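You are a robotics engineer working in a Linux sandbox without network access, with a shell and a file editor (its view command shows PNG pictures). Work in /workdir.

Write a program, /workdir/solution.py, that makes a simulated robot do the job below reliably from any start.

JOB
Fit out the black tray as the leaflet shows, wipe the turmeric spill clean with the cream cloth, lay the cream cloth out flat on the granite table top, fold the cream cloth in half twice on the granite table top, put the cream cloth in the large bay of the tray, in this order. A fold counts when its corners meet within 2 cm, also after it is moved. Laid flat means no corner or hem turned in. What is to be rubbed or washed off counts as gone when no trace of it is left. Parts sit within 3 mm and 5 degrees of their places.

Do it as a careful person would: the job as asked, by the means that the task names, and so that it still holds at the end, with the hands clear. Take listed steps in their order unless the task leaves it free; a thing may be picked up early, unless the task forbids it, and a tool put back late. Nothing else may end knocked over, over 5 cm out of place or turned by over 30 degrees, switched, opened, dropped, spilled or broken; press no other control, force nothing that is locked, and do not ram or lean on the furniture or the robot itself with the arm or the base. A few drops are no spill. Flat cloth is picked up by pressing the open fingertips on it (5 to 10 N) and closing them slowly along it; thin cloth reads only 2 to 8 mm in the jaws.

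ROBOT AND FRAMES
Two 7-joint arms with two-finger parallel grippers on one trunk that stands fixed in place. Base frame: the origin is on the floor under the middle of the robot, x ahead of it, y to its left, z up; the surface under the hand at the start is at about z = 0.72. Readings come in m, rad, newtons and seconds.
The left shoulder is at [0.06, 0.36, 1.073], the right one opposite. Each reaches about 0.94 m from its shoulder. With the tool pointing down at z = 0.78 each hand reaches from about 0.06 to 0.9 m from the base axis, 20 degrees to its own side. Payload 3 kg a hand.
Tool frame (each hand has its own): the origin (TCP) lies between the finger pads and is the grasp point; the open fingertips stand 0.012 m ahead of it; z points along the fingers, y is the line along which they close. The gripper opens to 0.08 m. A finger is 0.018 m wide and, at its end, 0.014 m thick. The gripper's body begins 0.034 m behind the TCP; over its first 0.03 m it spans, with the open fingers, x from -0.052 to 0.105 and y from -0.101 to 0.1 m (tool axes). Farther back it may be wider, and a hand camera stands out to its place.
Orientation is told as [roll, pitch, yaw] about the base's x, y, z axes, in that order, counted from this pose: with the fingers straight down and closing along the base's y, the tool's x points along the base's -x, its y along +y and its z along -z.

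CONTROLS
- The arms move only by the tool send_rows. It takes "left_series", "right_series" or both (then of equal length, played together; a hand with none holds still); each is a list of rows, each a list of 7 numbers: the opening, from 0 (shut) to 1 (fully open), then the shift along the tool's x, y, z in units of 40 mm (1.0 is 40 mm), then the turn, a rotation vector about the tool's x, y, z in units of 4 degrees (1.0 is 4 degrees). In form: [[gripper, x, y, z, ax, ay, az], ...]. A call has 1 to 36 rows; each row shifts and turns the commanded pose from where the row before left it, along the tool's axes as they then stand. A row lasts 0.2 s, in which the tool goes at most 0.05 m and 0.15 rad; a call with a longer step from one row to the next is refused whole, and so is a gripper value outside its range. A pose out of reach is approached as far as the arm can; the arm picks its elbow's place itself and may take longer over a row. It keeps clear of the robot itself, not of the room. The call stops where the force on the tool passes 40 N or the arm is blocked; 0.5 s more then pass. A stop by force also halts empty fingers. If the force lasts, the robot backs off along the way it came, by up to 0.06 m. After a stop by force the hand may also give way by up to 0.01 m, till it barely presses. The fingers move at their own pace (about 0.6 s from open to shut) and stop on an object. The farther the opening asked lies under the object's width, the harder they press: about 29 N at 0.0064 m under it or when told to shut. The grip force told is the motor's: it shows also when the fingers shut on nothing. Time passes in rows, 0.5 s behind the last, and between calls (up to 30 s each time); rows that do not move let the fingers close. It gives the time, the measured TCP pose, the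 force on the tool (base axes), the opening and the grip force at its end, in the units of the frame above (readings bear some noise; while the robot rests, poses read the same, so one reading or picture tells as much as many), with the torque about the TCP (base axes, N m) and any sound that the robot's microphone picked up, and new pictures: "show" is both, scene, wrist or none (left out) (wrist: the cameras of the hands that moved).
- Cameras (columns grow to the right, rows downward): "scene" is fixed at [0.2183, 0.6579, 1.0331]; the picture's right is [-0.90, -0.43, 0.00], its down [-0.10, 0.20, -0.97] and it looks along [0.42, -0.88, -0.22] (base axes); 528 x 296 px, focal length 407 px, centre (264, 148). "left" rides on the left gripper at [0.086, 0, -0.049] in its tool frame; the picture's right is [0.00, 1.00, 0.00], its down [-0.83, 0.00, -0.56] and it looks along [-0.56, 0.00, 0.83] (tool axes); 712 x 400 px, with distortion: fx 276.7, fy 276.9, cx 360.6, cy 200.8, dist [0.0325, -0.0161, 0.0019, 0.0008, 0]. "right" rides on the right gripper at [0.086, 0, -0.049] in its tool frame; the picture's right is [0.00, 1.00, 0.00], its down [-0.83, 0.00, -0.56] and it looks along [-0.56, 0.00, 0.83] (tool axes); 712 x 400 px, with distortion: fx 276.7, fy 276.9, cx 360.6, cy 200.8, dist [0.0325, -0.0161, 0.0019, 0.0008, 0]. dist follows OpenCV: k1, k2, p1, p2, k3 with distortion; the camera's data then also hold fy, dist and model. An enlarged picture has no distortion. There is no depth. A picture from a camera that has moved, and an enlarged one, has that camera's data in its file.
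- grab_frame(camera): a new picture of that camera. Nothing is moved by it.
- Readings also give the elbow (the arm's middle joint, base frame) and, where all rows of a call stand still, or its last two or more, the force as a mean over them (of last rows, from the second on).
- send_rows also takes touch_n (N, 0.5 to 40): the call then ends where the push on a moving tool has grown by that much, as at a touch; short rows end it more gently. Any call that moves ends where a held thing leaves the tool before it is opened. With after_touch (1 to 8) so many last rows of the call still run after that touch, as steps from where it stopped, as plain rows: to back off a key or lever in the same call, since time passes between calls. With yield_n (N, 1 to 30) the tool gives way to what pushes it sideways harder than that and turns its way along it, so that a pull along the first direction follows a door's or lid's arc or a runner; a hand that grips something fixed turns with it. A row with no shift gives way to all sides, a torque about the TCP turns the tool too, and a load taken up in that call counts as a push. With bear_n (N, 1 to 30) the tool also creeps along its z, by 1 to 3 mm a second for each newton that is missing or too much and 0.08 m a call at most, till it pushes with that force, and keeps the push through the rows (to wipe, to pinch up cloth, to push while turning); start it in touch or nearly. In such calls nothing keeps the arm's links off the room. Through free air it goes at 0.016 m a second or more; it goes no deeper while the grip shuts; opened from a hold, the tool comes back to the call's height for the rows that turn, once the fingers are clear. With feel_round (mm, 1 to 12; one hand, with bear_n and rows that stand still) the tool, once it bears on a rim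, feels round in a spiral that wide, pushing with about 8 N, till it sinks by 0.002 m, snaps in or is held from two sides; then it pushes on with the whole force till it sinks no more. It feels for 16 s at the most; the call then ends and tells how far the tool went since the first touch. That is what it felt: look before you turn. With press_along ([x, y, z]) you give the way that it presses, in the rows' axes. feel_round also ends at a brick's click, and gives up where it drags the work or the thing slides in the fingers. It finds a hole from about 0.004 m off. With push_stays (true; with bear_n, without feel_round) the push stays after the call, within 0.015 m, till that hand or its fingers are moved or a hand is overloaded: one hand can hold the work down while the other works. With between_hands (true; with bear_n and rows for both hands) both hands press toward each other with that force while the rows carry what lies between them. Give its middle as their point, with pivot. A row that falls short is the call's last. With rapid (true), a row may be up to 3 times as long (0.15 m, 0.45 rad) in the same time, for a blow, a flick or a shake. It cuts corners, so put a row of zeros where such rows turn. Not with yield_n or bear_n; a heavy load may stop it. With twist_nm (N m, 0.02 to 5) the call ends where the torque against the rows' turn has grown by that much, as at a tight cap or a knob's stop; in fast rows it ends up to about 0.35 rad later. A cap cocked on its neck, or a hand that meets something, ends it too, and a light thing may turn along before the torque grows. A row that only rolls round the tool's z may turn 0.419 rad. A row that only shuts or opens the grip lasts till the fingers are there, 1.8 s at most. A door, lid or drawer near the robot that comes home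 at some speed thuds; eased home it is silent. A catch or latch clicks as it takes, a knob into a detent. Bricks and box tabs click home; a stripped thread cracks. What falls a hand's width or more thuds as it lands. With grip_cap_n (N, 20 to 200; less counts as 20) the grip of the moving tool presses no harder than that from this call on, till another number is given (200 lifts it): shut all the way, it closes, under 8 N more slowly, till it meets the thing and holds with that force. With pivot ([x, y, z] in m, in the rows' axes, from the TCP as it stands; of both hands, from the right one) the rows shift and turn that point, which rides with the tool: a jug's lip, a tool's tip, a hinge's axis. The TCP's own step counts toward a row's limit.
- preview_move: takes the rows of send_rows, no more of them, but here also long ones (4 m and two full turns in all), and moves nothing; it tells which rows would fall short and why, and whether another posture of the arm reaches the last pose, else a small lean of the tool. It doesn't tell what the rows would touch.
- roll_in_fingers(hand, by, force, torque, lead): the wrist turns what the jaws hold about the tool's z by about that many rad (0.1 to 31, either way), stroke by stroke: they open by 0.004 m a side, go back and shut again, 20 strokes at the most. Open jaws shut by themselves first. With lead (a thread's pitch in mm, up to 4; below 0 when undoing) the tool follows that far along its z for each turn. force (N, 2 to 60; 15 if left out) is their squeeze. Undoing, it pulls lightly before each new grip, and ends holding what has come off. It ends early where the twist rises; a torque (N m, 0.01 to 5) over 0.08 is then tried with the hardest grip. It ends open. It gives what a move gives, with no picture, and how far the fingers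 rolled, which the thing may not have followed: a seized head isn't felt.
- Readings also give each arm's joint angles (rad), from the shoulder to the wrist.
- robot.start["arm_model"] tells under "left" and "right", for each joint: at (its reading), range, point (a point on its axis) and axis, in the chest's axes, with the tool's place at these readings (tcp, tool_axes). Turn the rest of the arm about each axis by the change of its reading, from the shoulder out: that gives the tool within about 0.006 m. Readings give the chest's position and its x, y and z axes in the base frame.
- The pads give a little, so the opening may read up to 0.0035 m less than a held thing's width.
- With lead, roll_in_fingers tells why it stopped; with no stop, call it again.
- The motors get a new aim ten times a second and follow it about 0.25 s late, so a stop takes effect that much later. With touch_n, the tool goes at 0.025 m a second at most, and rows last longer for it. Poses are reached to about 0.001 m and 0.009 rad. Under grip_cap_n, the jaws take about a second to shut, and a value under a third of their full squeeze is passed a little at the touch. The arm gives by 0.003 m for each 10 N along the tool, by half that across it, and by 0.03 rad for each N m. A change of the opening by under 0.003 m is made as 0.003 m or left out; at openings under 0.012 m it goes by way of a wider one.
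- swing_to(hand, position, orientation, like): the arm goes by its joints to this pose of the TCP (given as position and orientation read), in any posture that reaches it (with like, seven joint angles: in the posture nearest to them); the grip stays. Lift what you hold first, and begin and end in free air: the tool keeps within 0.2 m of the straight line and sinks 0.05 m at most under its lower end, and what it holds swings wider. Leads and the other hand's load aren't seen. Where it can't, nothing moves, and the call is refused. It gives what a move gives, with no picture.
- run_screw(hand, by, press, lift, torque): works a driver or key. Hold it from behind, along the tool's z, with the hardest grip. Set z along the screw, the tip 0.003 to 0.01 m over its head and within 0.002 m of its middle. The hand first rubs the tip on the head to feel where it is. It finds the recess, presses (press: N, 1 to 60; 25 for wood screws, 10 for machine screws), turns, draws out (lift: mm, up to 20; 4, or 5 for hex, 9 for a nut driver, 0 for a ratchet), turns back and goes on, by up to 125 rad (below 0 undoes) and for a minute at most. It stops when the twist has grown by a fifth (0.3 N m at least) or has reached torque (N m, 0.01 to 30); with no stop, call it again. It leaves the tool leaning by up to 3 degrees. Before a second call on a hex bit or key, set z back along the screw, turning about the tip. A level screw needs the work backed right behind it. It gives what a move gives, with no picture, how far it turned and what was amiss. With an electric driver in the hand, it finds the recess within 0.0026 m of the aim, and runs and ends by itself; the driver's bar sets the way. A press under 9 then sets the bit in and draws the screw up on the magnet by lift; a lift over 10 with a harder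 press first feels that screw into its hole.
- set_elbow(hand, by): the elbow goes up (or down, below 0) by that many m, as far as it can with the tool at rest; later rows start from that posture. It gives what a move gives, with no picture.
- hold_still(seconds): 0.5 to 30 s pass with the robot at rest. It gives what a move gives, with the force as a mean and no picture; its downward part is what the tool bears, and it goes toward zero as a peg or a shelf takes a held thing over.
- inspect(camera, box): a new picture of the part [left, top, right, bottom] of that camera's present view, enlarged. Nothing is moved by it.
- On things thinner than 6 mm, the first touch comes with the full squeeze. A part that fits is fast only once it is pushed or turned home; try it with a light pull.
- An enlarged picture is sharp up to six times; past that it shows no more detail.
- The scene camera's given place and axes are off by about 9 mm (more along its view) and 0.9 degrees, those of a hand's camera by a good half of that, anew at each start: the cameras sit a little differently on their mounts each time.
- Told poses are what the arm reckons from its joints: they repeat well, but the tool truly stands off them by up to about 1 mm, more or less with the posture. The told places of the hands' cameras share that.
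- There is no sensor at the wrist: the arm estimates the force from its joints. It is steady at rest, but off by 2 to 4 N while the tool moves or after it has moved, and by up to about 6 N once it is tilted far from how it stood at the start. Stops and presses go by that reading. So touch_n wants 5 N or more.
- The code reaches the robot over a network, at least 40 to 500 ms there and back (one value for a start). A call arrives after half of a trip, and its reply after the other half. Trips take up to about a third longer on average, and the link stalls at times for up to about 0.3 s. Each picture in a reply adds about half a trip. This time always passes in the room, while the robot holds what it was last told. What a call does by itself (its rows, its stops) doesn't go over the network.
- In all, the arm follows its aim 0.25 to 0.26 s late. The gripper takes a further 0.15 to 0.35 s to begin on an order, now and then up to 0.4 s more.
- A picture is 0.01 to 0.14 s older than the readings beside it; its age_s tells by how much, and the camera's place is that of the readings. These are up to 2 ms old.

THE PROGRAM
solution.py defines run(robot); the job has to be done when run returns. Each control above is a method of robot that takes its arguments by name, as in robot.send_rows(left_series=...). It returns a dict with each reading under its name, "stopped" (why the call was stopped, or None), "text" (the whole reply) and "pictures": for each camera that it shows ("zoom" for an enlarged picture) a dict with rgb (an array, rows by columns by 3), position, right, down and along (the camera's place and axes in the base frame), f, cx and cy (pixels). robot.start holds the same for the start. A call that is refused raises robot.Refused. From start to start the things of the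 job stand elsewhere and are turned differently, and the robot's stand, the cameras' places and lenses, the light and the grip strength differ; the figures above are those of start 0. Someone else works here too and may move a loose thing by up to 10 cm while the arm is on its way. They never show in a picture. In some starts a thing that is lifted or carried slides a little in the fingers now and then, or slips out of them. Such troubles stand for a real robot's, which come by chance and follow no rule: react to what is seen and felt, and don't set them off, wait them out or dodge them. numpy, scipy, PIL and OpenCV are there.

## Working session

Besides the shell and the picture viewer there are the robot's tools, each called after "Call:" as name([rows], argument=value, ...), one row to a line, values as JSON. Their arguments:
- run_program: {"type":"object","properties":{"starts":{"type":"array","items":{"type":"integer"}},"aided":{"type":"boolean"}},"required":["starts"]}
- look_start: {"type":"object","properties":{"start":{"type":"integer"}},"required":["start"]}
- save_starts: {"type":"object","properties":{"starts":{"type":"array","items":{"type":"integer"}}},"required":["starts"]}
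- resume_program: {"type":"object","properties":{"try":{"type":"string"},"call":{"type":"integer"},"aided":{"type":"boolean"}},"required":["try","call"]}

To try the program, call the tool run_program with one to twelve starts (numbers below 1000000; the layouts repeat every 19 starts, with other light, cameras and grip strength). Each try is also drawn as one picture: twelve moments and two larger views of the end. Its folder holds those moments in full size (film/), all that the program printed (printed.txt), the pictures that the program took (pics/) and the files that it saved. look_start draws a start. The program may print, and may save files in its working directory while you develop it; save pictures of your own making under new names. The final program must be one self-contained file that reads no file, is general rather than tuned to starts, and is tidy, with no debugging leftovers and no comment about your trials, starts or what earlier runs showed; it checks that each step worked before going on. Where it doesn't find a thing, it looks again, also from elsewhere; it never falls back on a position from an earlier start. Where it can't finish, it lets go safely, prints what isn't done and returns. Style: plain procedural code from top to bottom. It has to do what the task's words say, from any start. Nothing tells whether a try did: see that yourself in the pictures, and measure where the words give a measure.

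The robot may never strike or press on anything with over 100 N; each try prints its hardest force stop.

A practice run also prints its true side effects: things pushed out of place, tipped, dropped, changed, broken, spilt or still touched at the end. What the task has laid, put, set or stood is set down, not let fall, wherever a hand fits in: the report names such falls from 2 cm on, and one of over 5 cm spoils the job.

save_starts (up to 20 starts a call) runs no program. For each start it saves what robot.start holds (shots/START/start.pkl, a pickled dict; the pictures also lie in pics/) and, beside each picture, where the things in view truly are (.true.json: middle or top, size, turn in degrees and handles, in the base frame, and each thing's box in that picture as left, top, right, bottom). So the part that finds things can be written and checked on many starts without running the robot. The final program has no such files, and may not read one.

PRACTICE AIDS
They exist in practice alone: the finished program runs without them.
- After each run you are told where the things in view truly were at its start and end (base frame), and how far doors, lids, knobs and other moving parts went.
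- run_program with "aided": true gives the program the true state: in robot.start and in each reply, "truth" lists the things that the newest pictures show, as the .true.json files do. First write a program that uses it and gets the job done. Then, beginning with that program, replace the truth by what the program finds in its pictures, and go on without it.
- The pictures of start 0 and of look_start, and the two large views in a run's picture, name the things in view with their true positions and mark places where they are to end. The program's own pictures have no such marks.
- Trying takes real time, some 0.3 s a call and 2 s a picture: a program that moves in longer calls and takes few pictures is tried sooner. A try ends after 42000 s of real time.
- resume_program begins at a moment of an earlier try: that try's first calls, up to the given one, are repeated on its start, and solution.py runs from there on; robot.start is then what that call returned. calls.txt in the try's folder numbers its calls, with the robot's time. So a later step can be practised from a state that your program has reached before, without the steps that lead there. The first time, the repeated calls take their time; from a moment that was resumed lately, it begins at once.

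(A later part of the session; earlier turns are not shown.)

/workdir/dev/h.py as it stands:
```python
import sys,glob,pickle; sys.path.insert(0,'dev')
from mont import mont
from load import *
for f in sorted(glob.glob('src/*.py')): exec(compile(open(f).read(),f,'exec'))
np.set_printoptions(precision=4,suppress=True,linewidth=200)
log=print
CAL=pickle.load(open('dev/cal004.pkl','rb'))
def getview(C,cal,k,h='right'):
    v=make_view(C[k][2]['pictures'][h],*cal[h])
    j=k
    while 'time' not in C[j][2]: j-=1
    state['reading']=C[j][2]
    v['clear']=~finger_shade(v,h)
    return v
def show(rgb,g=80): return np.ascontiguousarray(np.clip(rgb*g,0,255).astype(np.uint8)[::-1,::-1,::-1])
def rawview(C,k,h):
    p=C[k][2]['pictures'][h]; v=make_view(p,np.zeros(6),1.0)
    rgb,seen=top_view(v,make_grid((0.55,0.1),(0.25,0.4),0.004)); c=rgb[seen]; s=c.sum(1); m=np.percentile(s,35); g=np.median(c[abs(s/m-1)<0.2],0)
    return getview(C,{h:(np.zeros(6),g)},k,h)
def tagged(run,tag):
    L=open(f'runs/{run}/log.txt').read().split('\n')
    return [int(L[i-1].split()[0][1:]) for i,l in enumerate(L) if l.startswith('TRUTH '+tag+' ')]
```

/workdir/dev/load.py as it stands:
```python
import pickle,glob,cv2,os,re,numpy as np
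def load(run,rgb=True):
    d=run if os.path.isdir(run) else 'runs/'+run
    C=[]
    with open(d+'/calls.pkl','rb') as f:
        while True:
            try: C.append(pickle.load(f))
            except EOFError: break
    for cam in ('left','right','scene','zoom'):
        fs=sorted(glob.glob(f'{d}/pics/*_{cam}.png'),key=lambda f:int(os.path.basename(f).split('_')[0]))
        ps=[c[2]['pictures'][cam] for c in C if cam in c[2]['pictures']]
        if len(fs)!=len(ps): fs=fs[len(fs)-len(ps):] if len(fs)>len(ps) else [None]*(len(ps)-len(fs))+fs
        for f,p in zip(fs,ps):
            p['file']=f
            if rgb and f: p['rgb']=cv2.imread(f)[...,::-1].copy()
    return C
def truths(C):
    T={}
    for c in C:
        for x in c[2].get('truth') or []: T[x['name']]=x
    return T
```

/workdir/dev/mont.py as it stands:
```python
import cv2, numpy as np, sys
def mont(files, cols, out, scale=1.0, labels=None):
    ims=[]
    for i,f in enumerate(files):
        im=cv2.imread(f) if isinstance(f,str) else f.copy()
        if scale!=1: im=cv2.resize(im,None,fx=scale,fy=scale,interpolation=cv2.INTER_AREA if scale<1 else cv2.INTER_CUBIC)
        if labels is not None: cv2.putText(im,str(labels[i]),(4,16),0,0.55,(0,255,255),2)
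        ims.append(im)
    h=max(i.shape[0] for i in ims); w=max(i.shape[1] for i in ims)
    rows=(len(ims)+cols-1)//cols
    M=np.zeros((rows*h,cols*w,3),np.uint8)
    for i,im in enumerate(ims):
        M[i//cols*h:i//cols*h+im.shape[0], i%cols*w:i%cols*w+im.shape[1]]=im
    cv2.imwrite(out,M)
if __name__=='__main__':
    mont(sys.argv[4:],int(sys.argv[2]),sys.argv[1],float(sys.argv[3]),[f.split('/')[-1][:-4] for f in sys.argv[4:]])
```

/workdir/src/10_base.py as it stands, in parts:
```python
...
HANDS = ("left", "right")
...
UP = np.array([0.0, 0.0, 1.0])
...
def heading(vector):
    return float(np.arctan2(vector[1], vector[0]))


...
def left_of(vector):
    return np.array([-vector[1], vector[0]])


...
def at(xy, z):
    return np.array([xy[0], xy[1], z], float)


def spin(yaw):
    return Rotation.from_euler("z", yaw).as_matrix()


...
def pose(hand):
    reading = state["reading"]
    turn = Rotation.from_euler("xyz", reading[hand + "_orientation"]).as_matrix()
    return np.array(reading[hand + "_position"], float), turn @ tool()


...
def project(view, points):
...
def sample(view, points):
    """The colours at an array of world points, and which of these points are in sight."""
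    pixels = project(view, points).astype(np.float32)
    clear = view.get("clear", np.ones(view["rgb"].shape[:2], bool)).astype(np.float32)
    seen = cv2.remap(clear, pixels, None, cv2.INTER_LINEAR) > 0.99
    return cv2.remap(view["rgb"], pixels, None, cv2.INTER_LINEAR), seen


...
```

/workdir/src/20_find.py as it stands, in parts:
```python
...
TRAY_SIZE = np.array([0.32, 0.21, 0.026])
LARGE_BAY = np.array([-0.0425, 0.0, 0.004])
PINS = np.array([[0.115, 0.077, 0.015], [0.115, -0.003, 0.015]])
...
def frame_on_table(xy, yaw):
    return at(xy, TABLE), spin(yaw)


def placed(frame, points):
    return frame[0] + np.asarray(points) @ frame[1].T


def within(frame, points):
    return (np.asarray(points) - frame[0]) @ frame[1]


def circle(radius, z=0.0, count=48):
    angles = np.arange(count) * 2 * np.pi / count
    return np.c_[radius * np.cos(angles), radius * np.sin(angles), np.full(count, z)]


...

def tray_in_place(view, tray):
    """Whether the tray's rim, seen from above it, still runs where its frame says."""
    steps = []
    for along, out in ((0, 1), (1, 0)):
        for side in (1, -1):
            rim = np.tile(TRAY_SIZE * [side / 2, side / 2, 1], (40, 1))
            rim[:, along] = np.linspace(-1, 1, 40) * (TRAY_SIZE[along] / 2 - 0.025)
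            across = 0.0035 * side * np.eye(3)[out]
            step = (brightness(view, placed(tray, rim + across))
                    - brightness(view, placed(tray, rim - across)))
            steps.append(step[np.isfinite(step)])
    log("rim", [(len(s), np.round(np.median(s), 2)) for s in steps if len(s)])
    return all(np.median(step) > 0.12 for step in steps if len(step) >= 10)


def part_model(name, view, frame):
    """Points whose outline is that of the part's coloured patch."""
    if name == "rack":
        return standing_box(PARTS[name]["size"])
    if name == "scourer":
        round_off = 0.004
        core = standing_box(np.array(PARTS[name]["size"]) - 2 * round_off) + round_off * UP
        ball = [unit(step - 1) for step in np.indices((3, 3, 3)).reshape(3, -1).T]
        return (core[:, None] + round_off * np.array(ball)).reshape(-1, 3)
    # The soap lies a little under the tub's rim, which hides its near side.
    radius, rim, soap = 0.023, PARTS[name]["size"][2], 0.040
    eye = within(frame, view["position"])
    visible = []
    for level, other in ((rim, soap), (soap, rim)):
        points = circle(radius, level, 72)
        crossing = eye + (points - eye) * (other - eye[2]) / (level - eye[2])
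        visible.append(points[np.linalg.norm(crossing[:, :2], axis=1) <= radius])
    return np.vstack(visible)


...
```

View /workdir/view/a.png

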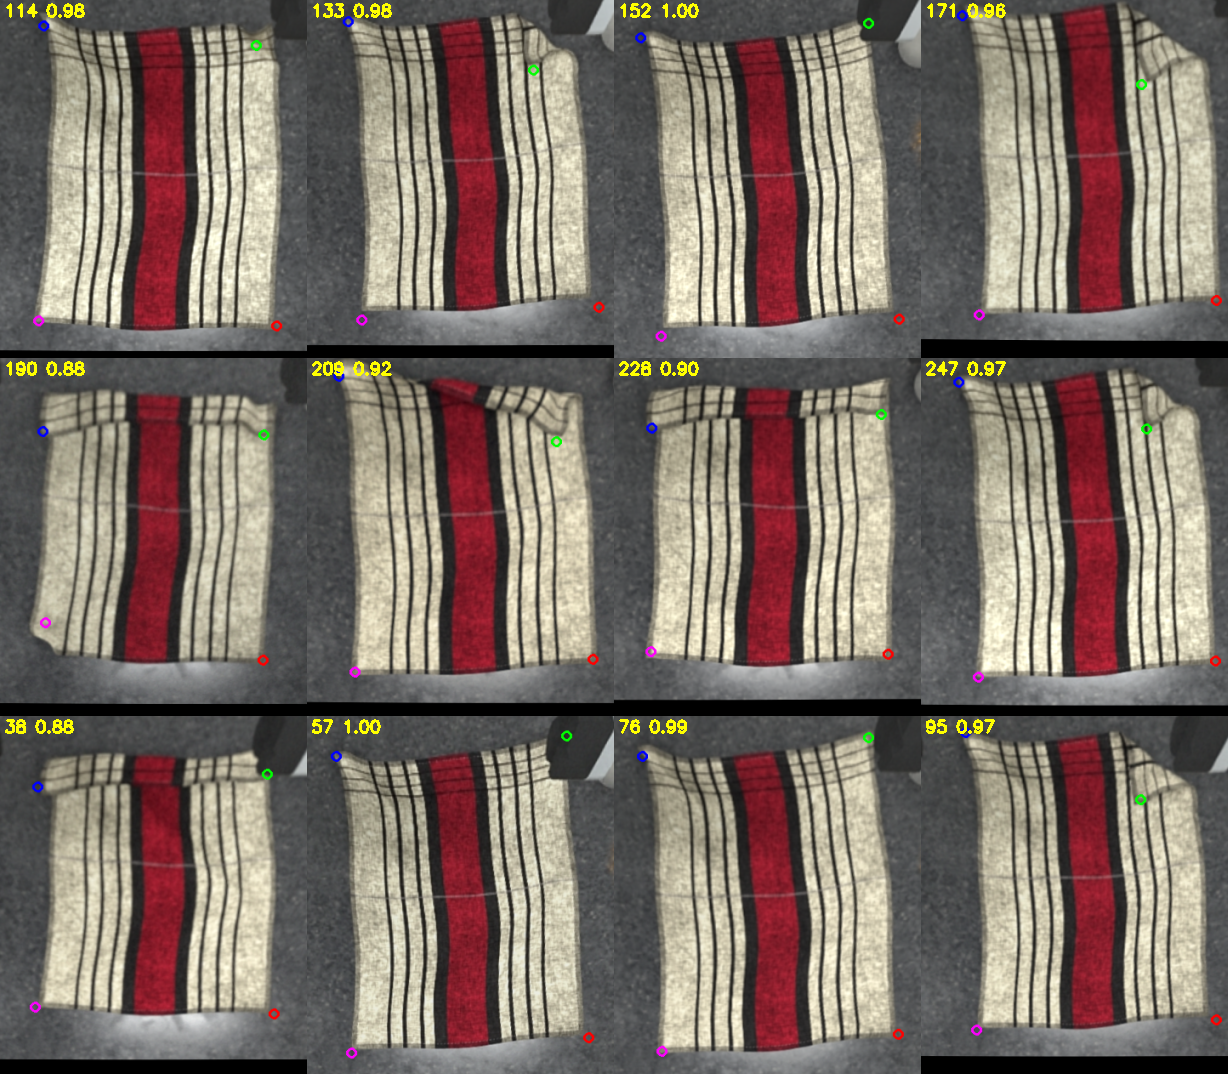

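```bash
cd /workdir && cp -r src src_old && python - <<'E'
import re
s=open('src/20_find.py').read()
a=s.index('def tray_in_place'); b=s.index('def part_model')
s=s[:a]+'''def fit_rim(view, tray):
    """The tray's frame from the edge of its dark rim; None if that is not near the given frame."""
    for slack in (0.022, 0.004):
        offsets = np.arange(-slack, slack + 1e-6, 0.0005)
        rows, gaps = [], []
        for along, out, side in ((0, 1, 1), (0, 1, -1), (1, 0, 1), (1, 0, -1)):
            normal = side * np.eye(3)[out]
            faces_camera = within(tray, view["position"]) @ normal > TRAY_SIZE[out] / 2
            rim = np.tile(normal * TRAY_SIZE / 2 + UP * TRAY_SIZE * (not faces_camera), (50, 1))
            rim[:, along] = np.linspace(-1, 1, 50) * (TRAY_SIZE[along] / 2 - 0.025)
            rgb, seen = sample(view, placed(tray, rim[:, None] + offsets[:, None] * normal))
            grey = np.clip(rgb.mean(2), 0.3, 0.9)
            step = ndimage.gaussian_filter1d(grey, 2, axis=1, order=1)
            for i in np.flatnonzero(seen.all(1) & (step.max(1) > 0.035)):
                rows.append([normal[0], normal[1], left_of(rim[i]) @ normal[:2]])
                gaps.append(offsets[step[i].argmax()])
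        rows, gaps = np.reshape(rows, (-1, 3)), np.array(gaps)
        if len(gaps) < 30:
            return None
        change = np.zeros(3)
        for scale in (0.005, 0.002, 0.0007):
            change = least_squares(lambda c: rows @ c - gaps, change, loss="cauchy", f_scale=scale).x
        tray = placed(tray, at(change, 0)), tray[1] @ spin(change[2])
    agree = abs(rows @ change - gaps) < 0.0015
    log("rim", tray[0], np.degrees(heading(tray[1][:, 0])), abs(rows[agree, :2]).sum(0), len(gaps))
    return tray if agree.mean() > 0.6 and abs(rows[agree, :2]).sum(0).min() >= 10 else None


'''+s[b:]
open('src/20_find.py','w').write(s)
E
cat > /tmp/a.py <<'E'
exec(open('dev/h.py').read())
rng=np.random.default_rng(0)
for run in ['005_start0','005_start5','005_start13','005_start15']:
    C=load(run)
    L=[l for l in open(f'runs/{run}/log.txt') if l.startswith('mount')]
    cal={h:[np.array(x.split(),float) for x in re.findall(r'\[(.*?)\]',l)] for h,l in zip(HANDS,L)}
    T={}
    for k,c in enumerate(C):
        for x in c[2].get('truth') or []: T[x['name']]=x
        if 'right' in c[2]['pictures'] and k>5:
            v=getview(C,cal,k,'right')
            if 'black tray' not in T: continue
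            t=T['black tray']; p=pose('right')[0]
            if p[2]>0.9 or abs(p[1]-t['centre'][1])>0.1: continue
            print(run,k,p,t['centre'][:2],t['yaw']+90,end=' ')
            r=fit_rim(v,frame_on_table(t['centre'][:2]+rng.uniform(-.012,.012,2),rng.uniform(-.04,.04)))
            if r is None: print('NONE')
E
python /tmp/a.py
```

```text
005_start0 8 [ 0.7793 -0.4767  0.8404] [0.645, -0.485] 0.0 rim [ 0.643  -0.4889  0.72  ] 0.8503013754873398 [43. 17.] 71
005_start0 19 [ 0.7608 -0.4494  0.7948] [0.645, -0.485] 0.0 NONE
005_start0 32 [ 0.7611 -0.4494  0.8218] [0.645, -0.485] 0.0 rim [ 0.6425 -0.4891  0.72  ] 0.2372936270590408 [15. 37.] 53
005_start0 43 [ 0.7602 -0.5488  0.8031] [0.645, -0.485] 0.0 rim [ 0.6424 -0.4901  0.72  ] -0.01143704893736075 [12. 26.] 56
005_start0 56 [ 0.7611 -0.5483  0.8382] [0.646, -0.485] 0.0 rim [ 0.6429 -0.4895  0.72  ] -0.03266885294154524 [37. 35.] 81
005_start0 67 [ 0.7607 -0.4474  0.7827] [0.646, -0.485] 0.0 rim [ 0.6447 -0.4895  0.72  ] 0.1678544859661215 [22. 17.] 39
005_start0 75 [ 0.7611 -0.4493  0.8412] [0.646, -0.485] 0.0 rim [ 0.6432 -0.4891  0.72  ] 0.07111527675070523 [12. 41.] 61
005_start5 8 [ 0.7759 -0.3737  0.8393] [0.645, -0.385] 0.0 rim [ 0.6412 -0.3841  0.72  ] 0.5995463829940818 [50. 18.] 85
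005_start5 19 [ 0.7608 -0.3471  0.7941] [0.645, -0.385] 0.0 rim [ 0.6426 -0.3804  0.72  ] 6.867451910317985 [5. 8.] 30
NONE
005_start5 32 [ 0.7598 -0.3469  0.8224] [0.645, -0.384] 0.0 rim [ 0.6411 -0.3859  0.72  ] 0.35431270339269844 [35. 37.] 74
005_start5 43 [ 0.7605 -0.4466  0.8033] [0.645, -0.384] 0.0 rim [ 0.6436 -0.3874  0.72  ] -0.18618065246701493 [10. 33.] 59
005_start5 56 [ 0.7588 -0.4471  0.8386] [0.645, -0.385] 0.0 rim [ 0.6415 -0.3872  0.72  ] 0.28608158197553113 [42. 29.] 100
005_start5 86 [ 0.7613 -0.3449  0.781 ] [0.645, -0.385] 0.0 rim [ 0.6427 -0.3873  0.72  ] -1.1961938457491634 [31. 15.] 46
005_start5 94 [ 0.76   -0.3467  0.8421] [0.645, -0.385] 0.0 rim [ 0.6432 -0.386   0.72  ] 0.12420702336169444 [18. 40.] 73
005_start13 8 [ 0.8227 -0.3275  0.8381] [0.695, -0.335] 0.0 rim [ 0.6921 -0.3391  0.72  ] 0.9523373948299179 [33. 18.] 70
005_start13 19 [ 0.81   -0.2994  0.7927] [0.695, -0.335] 0.0 rim [ 0.6855 -0.3441  0.72  ] -5.117201654870067 [ 6. 14.] 30
NONE
005_start13 32 [ 0.8098 -0.2993  0.8224] [0.699, -0.335] 0.0 rim [ 0.6773 -0.3393  0.72  ] -0.13411975082604335 [16. 43.] 60
005_start13 38 [ 0.8272 -0.302   0.8114] [0.699, -0.335] 0.0 rim [ 0.6766 -0.3392  0.72  ] -0.4964085060453234 [15. 19.] 40
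005_start13 40 [ 0.814  -0.2971  0.8119] [0.699, -0.335] 0.0 rim [ 0.6874 -0.3456  0.72  ] -7.137242724867631 [10.  9.] 35
NONE
005_start13 50 [ 0.8294 -0.3021  0.8106] [0.701, -0.335] 0.0 rim [ 0.6949 -0.3415  0.72  ] -2.98600700770926 [ 9. 21.] 36
NONE
005_start13 52 [ 0.8165 -0.2964  0.8115] [0.701, -0.335] 0.0 rim [ 0.6805 -0.339   0.72  ] -0.2773928358814127 [15. 36.] 53
005_start13 62 [ 0.8324 -0.3016  0.8101] [0.703, -0.334] 0.0 rim [ 0.6967 -0.3408  0.72  ] -3.1537874828695043 [ 3. 20.] 31
NONE
005_start13 64 [ 0.8183 -0.2962  0.8112] [0.703, -0.334] 0.0 rim [ 0.6998 -0.3386  0.72  ] -0.35366661030709984 [24. 35.] 63
005_start13 74 [ 0.8336 -0.3025  0.8126] [0.704, -0.334] 0.0 rim [ 0.6814 -0.3386  0.72  ] -0.37869958898190575 [17. 30.] 49
005_start13 76 [ 0.8195 -0.2967  0.811 ] [0.704, -0.334] 0.0 rim [ 0.6824 -0.3383  0.72  ] -0.37481431499779644 [14. 33.] 48
005_start13 86 [ 0.8337 -0.3022  0.8107] [0.704, -0.334] -1.0 rim [ 0.682  -0.3379  0.72  ] -0.4179654477724651 [15. 29.] 47
005_start13 88 [ 0.8196 -0.2963  0.812 ] [0.704, -0.334] -1.0 rim [ 0.7022 -0.3382  0.72  ] -0.1726363244943692 [ 9. 38.] 48
NONE
005_start13 98 [ 0.8368 -0.3023  0.8099] [0.707, -0.334] -1.0 rim [ 0.7003 -0.3406  0.72  ] -3.1694299547214113 [10. 21.] 37
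005_start13 100 [ 0.8218 -0.2962  0.8113] [0.707, -0.334] -1.0 rim [ 0.685  -0.3381  0.72  ] -0.5102295453169564 [15. 39.] 55
005_start13 110 [ 0.837  -0.302   0.8107] [0.707, -0.334] -1.0 rim [ 0.7033 -0.3379  0.72  ] -0.28098604923372783 [16. 33.] 49
005_start13 112 [ 0.8213 -0.2971  0.8108] [0.707, -0.334] -1.0 rim [ 0.7031 -0.3381  0.72  ] -0.5312914865988276 [26. 35.] 65
005_start15 8 [ 0.7763 -0.3755  0.839 ] [0.645, -0.385] 0.0 rim [ 0.6423 -0.3887  0.72  ] 0.8275960974156414 [49. 15.] 77
005_start15 35 [ 0.7614 -0.3488  0.7961] [0.645, -0.385] 0.0 rim [ 0.6402 -0.3835  0.72  ] 7.338394226767885 [9. 7.] 30
NONE
005_start15 48 [ 0.7594 -0.3487  0.8218] [0.649, -0.385] 0.0 rim [ 0.6455 -0.388   0.72  ] -0.14278717175508274 [20. 34.] 58
005_start15 54 [ 0.7733 -0.3513  0.8109] [0.649, -0.385] 0.0 NONE
005_start15 64 [ 0.7732 -0.3522  0.811 ] [0.649, -0.385] 0.0 rim [ 0.6457 -0.3877  0.72  ] -0.08052737495258314 [32. 27.] 59
005_start15 74 [ 0.774  -0.3534  0.8111] [0.65, -0.385] 0.0 rim [ 0.6464 -0.3875  0.72  ] -0.15627869155527918 [32. 28.] 60
005_start15 84 [ 0.7744 -0.3528  0.8101] [0.65, -0.385] 0.0 rim [ 0.6462 -0.3875  0.72  ] -0.3170966233521733 [33. 27.] 60
005_start15 94 [ 0.7762 -0.3529  0.8109] [0.651, -0.384] 0.0 rim [ 0.6472 -0.3875  0.72  ] -0.3092892181731937 [18. 27.] 45
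005_start15 104 [ 0.7771 -0.3524  0.8115] [0.652, -0.384] 0.0 rim [ 0.629  -0.3867  0.72  ] -0.42630158556740283 [16. 24.] 40
```

```bash
cd /workdir && cat > /tmp/b.py <<'E'
exec(open('dev/h.py').read())
ims=[]
for run,ks in [('005_start0',(8,32,56)),('005_start13',(32,))]:
    C=load(run)
    L=[l for l in open(f'runs/{run}/log.txt') if l.startswith('mount')]
    cal={h:[np.array(x.split(),float) for x in re.findall(r'\[(.*?)\]',l)] for h,l in zip(HANDS,L)}
    for k in ks:
        v=getview(C,cal,k,'right'); t=truths(C[:k+1])['black tray']
        im=cv2.resize(np.clip(v['rgb']*170,0,255).astype(np.uint8)[...,::-1],None,fx=2,fy=2,interpolation=cv2.INTER_CUBIC)
        f=frame_on_table(t['centre'],0)
        c=np.array([[.16,.105],[.16,-.105],[-.16,-.105],[-.16,.105],[.16,.105]])
        P=np.concatenate([np.linspace(a,b,30) for a,b in zip(c,c[1:])])
        for p in project(v,placed(f,np.c_[P,np.full(len(P),.026)])): cv2.circle(im,tuple(np.round(np.clip(p*2+.5,-9999,9999)).astype(int)),2,(0,0,255),-1)
        ims.append(np.ascontiguousarray(im[::-1,::-1]))
mont(ims,2,'view/a.png',0.55)
E
python /tmp/b.py
```

```text
(no output)
```

View /workdir/view/a.png

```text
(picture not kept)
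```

```bash
cd /workdir && python - <<'E'
s=open('src/20_find.py').read()
a=s.index('def fit_rim'); b=s.index('def part_model')
s=s[:a]+'''def rim_gaps(view, tray, slack):
    """How far the dark edge lies outside the tray's rim at points round it, and how each
    of these gaps changes as the tray is shifted and turned."""
    offsets = np.arange(-slack, slack, 0.0004)
    rates, gaps = [], []
    for along, out, side in ((0, 1, 1), (0, 1, -1), (1, 0, 1), (1, 0, -1)):
        normal = side * np.eye(3)[out]
        if within(tray, view["position"]) @ normal > TRAY_RIM[out]:
            continue
        rim = np.tile((normal + UP) * TRAY_RIM, (60, 1))
        rim[:, along] = np.linspace(-1, 1, 60) * (TRAY_RIM[along] - 0.025)
        rgb, seen = sample(view, placed(tray, rim[:, None] + offsets[:, None] * normal))
        for point, grey, visible in zip(rim, ndimage.uniform_filter1d(rgb.max(2), 3), seen):
            dark = np.flatnonzero((grey < 0.62) | ~visible)
            if len(dark) and 3 < dark[-1] < len(offsets) - 6 and visible[dark[-1] - 3:].all():
                rates.append([normal[0], normal[1], left_of(point) @ normal[:2]])
                gaps.append(offsets[dark[-1]])
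    return np.reshape(rates, (-1, 3)), np.array(gaps)


def fit_rim(view, tray):
    """The tray's frame from a view above it; None if its rim is not near the given frame."""
    for slack in (0.022, 0.007):
        rates, gaps = rim_gaps(view, tray, slack)
        if len(gaps) < 20:
            return None
        change = np.zeros(3)
        for scale in (0.005, 0.002, 0.0007):
            change = least_squares(lambda c: rates @ c - gaps, change, loss="cauchy", f_scale=scale).x
        tray = placed(tray, at(change, 0)), tray[1] @ spin(change[2])
    agree = abs(rates @ change - gaps) < 0.0015
    log("rim", tray[0], round(np.degrees(heading(tray[1][:, 0])), 2), abs(rates[agree, :2]).sum(0), len(gaps))
    return tray if agree.mean() > 0.6 and abs(rates[agree, :2]).sum(0).min() >= 8 else None


'''+s[b:]
if 'TRAY_RIM =' not in s: s=s.replace('LARGE_BAY =','TRAY_RIM = np.array([0.1595, 0.1045, 0.0228])\nLARGE_BAY =',1)
open('src/20_find.py','w').write(s)
E
cat > /tmp/a.py <<'E'
exec(open('dev/h.py').read())
rng=np.random.default_rng(0); D=[]
for run in ['005_start0','005_start5','005_start13','005_start15']:
    C=load(run)
    L=[l for l in open(f'runs/{run}/log.txt') if l.startswith('mount')]
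    cal={h:[np.array(x.split(),float) for x in re.findall(r'\[(.*?)\]',l)] for h,l in zip(HANDS,L)}
    T={}
    for k,c in enumerate(C):
        for x in c[2].get('truth') or []: T[x['name']]=x
        if 'right' in c[2]['pictures'] and k>5 and (k<55 or len(run)<11):
            v=getview(C,cal,k,'right')
            t=T['black tray']; p=pose('right')[0]
            if p[2]>0.9 or abs(p[1]-t['centre'][1])>0.1: continue
            D.append((run,k,v,t))
log=lambda *a:None
def err(R):
    TRAY_RIM[:]=R; E=[]
    for run,k,v,t in D:
        r=fit_rim(v,frame_on_table(t['centre'][:2],0))
        E.append([np.nan]*2 if r is None else (placed(r,(.115,0,0))[:2]-t['centre'][:2]-[.115,0])*1000)
    return np.array(E)
for z in (.022,.023,.024):
  for m in (0,.001,.002):
    E=err([.16-m,.105-m,z]); print(z,m,np.nanmean(E,0),np.nanstd(E,0),np.isnan(E[:,0]).sum())
E
python /tmp/a.py
```

```text
0.022 0 [5.8156 3.6648] [5.5772 3.6575] 7
0.022 0.001 [6.8304 3.1512] [5.5742 2.9633] 5
0.022 0.002 [6.542  4.1924] [4.4661 3.463 ] 4
0.023 0 [5.7174 1.5251] [5.8432 2.3287] 4
0.023 0.001 [6.7416 1.9034] [5.8412 2.6038] 5
0.023 0.002 [7.3898 3.4462] [5.6956 2.5732] 6
0.024 0 [ 4.82  -0.345] [5.447 2.231] 4
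0.024 0.001 [6.0846 0.9732] [5.526  1.9431] 5
0.024 0.002 [7.0346 1.6812] [5.8059 2.7183] 8
```

```bash
cd /workdir && python - <<'E'
s=open('src/20_find.py').read()
a=s.index('        for point, grey, visible in zip(rim'); b=s.index('    return np.reshape(rates')
s=s[:a]+'''        grey = np.log(np.clip(ndimage.gaussian_filter(rgb.max(2), (0.8, 1.5)), 0.25, 0.9))
        rising = np.gradient(grey, axis=1)
        edges = ((rising == ndimage.maximum_filter1d(rising, 13)) & (rising > 0.04)
                 & (ndimage.minimum_filter1d(grey, 17) < np.log(0.42))
                 & ndimage.minimum_filter1d(seen, 9, mode="constant"))
        for point, edge in zip(rim, edges):
            if edge.any():
                rates.append([normal[0], normal[1], left_of(point) @ normal[:2]])
                gaps.append(offsets[edge][-1])
'''+s[b:]
open('src/20_find.py','w').write(s)
E
cat >> /tmp/a.py <<'E'
E=err([.159,.104,.023])
for d,e in zip(D,E): print(d[0],d[1],e)
E
python /tmp/a.py
```

```text
0.022 0 [-1.3069  1.1549] [1.1455 3.1062] 0
0.022 0.001 [-0.394   2.1007] [1.1179 3.2328] 1
0.022 0.002 [0.6038 2.86  ] [1.1137 3.4126] 1
0.023 0 [-1.7043 -0.2863] [1.074  2.9258] 0
0.023 0.001 [-0.7235  0.7364] [1.0903 2.936 ] 0
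0.023 0.002 [0.2075 1.7076] [1.0538 3.007 ] 1
0.024 0 [-2.1931 -1.6483] [1.0003 2.7823] 0
0.024 0.001 [-1.1743 -0.7133] [1.0133 2.7505] 0
0.024 0.002 [-0.1892  0.2844] [1.0229 2.8173] 0
005_start0 8 [ 0.1652 -0.3808]
005_start0 19 [ 0.8372 -0.3322]
005_start0 32 [-1.0288  0.2341]
005_start0 43 [-0.9332  2.9565]
005_start0 56 [-1.8008  1.173 ]
005_start0 67 [-0.7709  1.3367]
005_start0 75 [-1.5936 -0.1627]
005_start5 8 [-0.903   1.0044]
005_start5 19 [0.2452 2.7102]
005_start5 32 [-2.0034  3.0172]
005_start5 43 [-1.7311  6.0223]
005_start5 56 [-1.8861  4.8874]
005_start5 86 [0.1242 1.7884]
005_start5 94 [-2.1371  3.1455]
005_start13 8 [-0.3558 -0.8704]
005_start13 19 [0.1276 0.6205]
005_start13 32 [-1.1079 -0.2745]
005_start13 38 [-1.077   0.3203]
005_start13 40 [-1.1937 -0.0937]
005_start13 50 [-1.5462  0.2485]
005_start13 52 [-1.0095  0.1761]
005_start15 8 [-0.3074 -0.6826]
005_start15 35 [  0.5581 -10.9878]
005_start15 48 [-1.5258  0.932 ]
005_start15 54 [2.7658 1.6211]
```

```bash
cd /workdir && grep -h -E "held thing|out of reach|force on the" runs/01[79]_*/log.txt | sed 's/.* w0\.[0-9]* //' | cut -c1-330 | sort | uniq | shuf -n 8 --random-source=solution.py; grep -h -E "^seated|^standing" runs/005_start{0,5}/log.txt; for r in 006 007 008 009; do echo == $r; grep -h -E "TRUTH|bear_n" runs/${r}_*/log.txt | cut -c1-260 | head -8; done
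```

```text
 right hand out of reach, approached as far as the arm can: row 9 (row 9: the arm is stretched; short by 0.009 m and 0.0 rad)
 right hand out of reach, approached as far as the arm can: row 1 (row 1: the arm is stretched; short by 0.002 m and 0.0 rad)
stopped in row 5 (left hand): the held thing left the tool; the commanded pose is now the measured one
 right hand out of reach, approached as far as the arm can: row 10 (row 10: the arm is stretched; short by 0.014 m and 0.0 rad)
stopped in row 4 (left hand): the held thing left the tool; the commanded pose is now the measured one
stopped in row 6 (left hand): the held thing left the tool; the commanded pose is now the measured one
stopped in row 10 (left hand): the force on the tool passed its limit at 43 N (the readings are from after the stop); the commanded pose is now the measured one stops so far: 1, the hardest at 43 N
stopped in row 8 (left hand): the held thing left the tool; the commanded pose is now the measured one
standing -0.0006971334026173448
seated rack [ 0.0002  0.0014 -0.    ] 0.43501946572500605 True
standing 0.0005389350330591292
seated tub [ 0.0007 -0.0012  0.    ] 0.0 False
standing 0.0002133213875821216
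seated scourer [ 0.     -0.0001 -0.    ] -0.7373346623851652 True
standing -0.0003176076250629434
seated rack [0.0004 0.0018 0.    ] 0.1565831635507275 True
standing 0.001087816658993046
seated tub [ 0.0002 -0.0001  0.    ] 0.0 False
standing 0.0002873983738053143
seated scourer [-0.0004  0.0008 -0.    ] 0.34105704589760305 True
== 006
TRUTH  [0.582, 0.195, 0.725] [[0.594, 0.227, 0.725], [0.382, 0.143, 0.724], [0.515, 0.233, 0.722], [0.785, 0.244, 0.721]] 0.57 0.749 {} [{'name': 'turmeric spill', 'centre': [0.59, -0.15, 0.72], 'size': [0.18, 0.15, 0.001], 'yaw': -90.0, 'tilt': 0, 'foot_top_z
  #7 139.5 send_ {'bear_n': 8} L [0.581, 0.17, 0.7346] [0.0, -0.001, -1.573] F[-0.2, 0.3, 8.7] w0.0501 
TRUTH pressed [0.582, 0.195, 0.725] [[0.594, 0.227, 0.725], [0.382, 0.143, 0.724], [0.516, 0.232, 0.722], [0.785, 0.244, 0.721]] 0.57 0.749 {} [{'name': 'turmeric spill', 'centre': [0.59, -0.15, 0.72], 'size': [0.18, 0.15, 0.001], 'yaw': -90.0, 'tilt': 0, 'foo
  #9 144.0 send_ {'bear_n': 8} L [0.5808, -0.1896, 0.7344] [0.0, -0.002, -1.574] F[-0.3, 0.9, 6.9] w0.0499 
TRUTH over [0.582, -0.162, 0.725] [[0.594, -0.13, 0.725], [0.382, -0.211, 0.724], [0.515, -0.127, 0.722], [0.783, -0.111, 0.721]] 0.57 0.747 {} [{'name': 'turmeric spill', 'centre': [0.59, -0.15, 0.72], 'size': [0.18, 0.15, 0.001], 'yaw': -90.0, 'tilt': 0, 'fo
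  #11 148.4 send_ {'bear_n': 8} L [0.579, 0.1892, 0.7347] [0.002, -0.004, -1.574] F[0.7, -1.6, 6.7] w0.0499 
TRUTH back [0.581, 0.213, 0.725] [[0.592, 0.25, 0.724], [0.383, 0.159, 0.724], [0.514, 0.251, 0.722], [0.787, 0.254, 0.721]] 0.57 0.748 {} [{'name': 'turmeric spill', 'centre': [0.59, -0.15, 0.72], 'size': [0.18, 0.15, 0.001], 'yaw': -90.0, 'tilt': 0, 'foot_to
TRUTH end [0.581, 0.213, 0.725] [[0.592, 0.25, 0.724], [0.383, 0.159, 0.724], [0.514, 0.251, 0.722], [0.787, 0.254, 0.721]] 0.57 0.748 {} [{'name': 'turmeric spill', 'centre': [0.59, -0.15, 0.72], 'size': [0.18, 0.15, 0.001], 'yaw': -90.0, 'tilt': 0, 'foot_top
== 007
  #6 140.2 send_ {'bear_n': 8} L [0.5815, 0.1701, 0.7344] [0.005, -0.004, -1.569] F[-0.8, -1.1, 6.3] w0.0032 
  #7 143.1 send_ {'bear_n': 6} L [0.53, -0.1804, 0.7347] [0.004, -0.002, -1.569] F[-1.5, 0.8, 6.3] w0.0032 
  #8 144.9 send_ {'bear_n': 15} L [0.6408, -0.1829, 0.7345] [0.002, -0.003, -1.57] F[-3.0, -0.8, 13.7] w0.0032  left hand out of reach, approached as far as the arm can: row 6 (row 6: the arm is stretched; short by 0.009 m and 0.0 rad)
  #9 145.6 send_ {'bear_n': 15} L [0.6419, -0.1829, 0.7344] [0.003, -0.005, -1.572] F[-3.0, -1.2, 14.6] w0.0035  left hand out of reach, approached as far as the arm can: row 1 (row 1: the arm is stretched; short by 0.009 m and 0.0 rad)
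TRUTH over [0.642, -0.156, 0.725] [[0.653, -0.123, 0.725], [0.442, -0.207, 0.724], [0.575, -0.121, 0.722], [0.841, -0.1, 0.728]] 0.57 0.746 {} [{'name': 'turmeric spill', 'centre': [0.59, -0.15, 0.72], 'size': [0.18, 0.15, 0.001], 'yaw': -90.0, 'tilt': 0, 'foo
  #11 146.5 send_ {'bear_n': 6} L [0.6421, -0.1828, 0.7345] [0.003, -0.005, -1.572] F[-2.7, -1.4, 14.5] w0.0035  left hand out of reach, approached as far as the arm can: row 1 (row 1: the arm is stretched; short by 0.03 m and 0.0 rad)
  #18 160.5 send_ {'bear_n': 8} L [0.5826, 0.1713, 0.7325] [0.0, 0.0, -1.571] F[-1.7, 0.3, 8.9] w0.0497 
  #19 163.7 send_ {'bear_n': 8} L [0.5816, 0.1711, 0.7325] [0.0, 0.0, -1.574] F[-3.0, 1.1, 8.3] w0.0 
== 008
  #6 139.0 send_ {'bear_n': 8} L [0.5811, 0.1706, 0.7344] [0.002, -0.004, -1.571] F[-2.3, 1.3, 8.2] w0.0032 
  #7 141.8 send_ {'bear_n': 6} L [0.5299, -0.1551, 0.7344] [0.0, -0.002, -1.572] F[-1.0, 3.2, 6.5] w0.0032 
  #8 144.3 send_ {'bear_n': 15} L [0.5334, -0.1571, 0.7345] [0.009, -0.007, -1.569] F[3.3, -2.0, 15.2] w0.0032 
  #9 146.9 send_ {'bear_n': 15} L [0.5298, -0.1548, 0.7345] [0.005, 0.0, -1.572] F[2.2, -0.9, 13.2] w0.0032 
TRUTH over [0.533, -0.129, 0.725] [[0.543, -0.093, 0.724], [0.333, -0.177, 0.724], [0.465, -0.091, 0.722], [0.737, -0.085, 0.721]] 0.58 0.747 {} [{'name': 'turmeric spill', 'centre': [0.59, -0.15, 0.72], 'size': [0.18, 0.15, 0.001], 'yaw': -90.0, 'tilt': 0, 'f
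  #11 149.7 send_ {'bear_n': 6} L [0.5763, 0.1703, 0.7345] [-0.002, 0.002, -1.576] F[-0.2, -2.1, 7.6] w0.0032 
  #18 160.0 send_ {'bear_n': 8} L [0.581, 0.1701, 0.7345] [-0.002, 0.005, -1.574] F[-0.6, 0.0, 9.0] w0.0499 
  #19 169.3 send_ {'bear_n': 8} L [0.5817, 0.1697, 0.7346] [0.0, 0.005, -1.572] F[-0.3, -2.5, 7.8] w0.0035 
== 009
TRUTH  [0.582, 0.195, 0.725] [[0.594, 0.227, 0.725], [0.382, 0.143, 0.724], [0.515, 0.233, 0.722], [0.785, 0.244, 0.721]] 0.57 0.749 {} [{'name': 'turmeric spill', 'centre': [0.59, -0.15, 0.72], 'size': [0.18, 0.15, 0.001], 'yaw': -90.0, 'tilt': 0, 'foot_top_z
  #4 133.5 send_ {'bear_n': 7} L [0.5648, 0.2535, 0.7353] [-0.009, -0.002, 0.349] F[-0.4, 0.4, 6.7] w0.035 
  #5 139.2 send_ {'bear_n': 7, 'grip_cap_n': 60} L [0.5652, 0.253, 0.7354] [-0.005, -0.002, 0.347] F[0.4, -1.2, 6.9] w0.0 
TRUTH mid [0.581, 0.206, 0.725] [[0.597, 0.243, 0.724], [0.384, 0.149, 0.724], [0.513, 0.245, 0.722], [0.783, 0.253, 0.721]] 0.57 0.748 {} [{'name': 'turmeric spill', 'centre': [0.59, -0.15, 0.72], 'size': [0.18, 0.15, 0.001], 'yaw': -90.0, 'tilt': 0, 'foot_to
TRUTH down [0.581, 0.206, 0.725] [[0.597, 0.243, 0.724], [0.384, 0.149, 0.724], [0.513, 0.245, 0.722], [0.783, 0.253, 0.721]] 0.57 0.748 {} [{'name': 'turmeric spill', 'centre': [0.59, -0.15, 0.72], 'size': [0.18, 0.15, 0.001], 'yaw': -90.0, 'tilt': 0, 'foot_t
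TRUTH free [0.581, 0.206, 0.725] [[0.597, 0.243, 0.724], [0.384, 0.149, 0.724], [0.513, 0.245, 0.722], [0.783, 0.253, 0.721]] 0.57 0.748 {} [{'name': 'turmeric spill', 'centre': [0.59, -0.15, 0.72], 'size': [0.18, 0.15, 0.001], 'yaw': -90.0, 'tilt': 0, 'foot_t
TRUTH  [0.581, 0.206, 0.725] [[0.597, 0.243, 0.724], [0.384, 0.149, 0.724], [0.513, 0.245, 0.722], [0.783, 0.253, 0.721]] 0.57 0.748 {} [{'name': 'turmeric spill', 'centre': [0.59, -0.15, 0.72], 'size': [0.18, 0.15, 0.001], 'yaw': -90.0, 'tilt': 0, 'foot_top_z
  #20 152.8 send_ {'bear_n': 7} L [0.5418, 0.2167, 0.7352] [0.005, -0.004, 0.466] F[-1.8, 1.3, 6.9] w0.0352 
```

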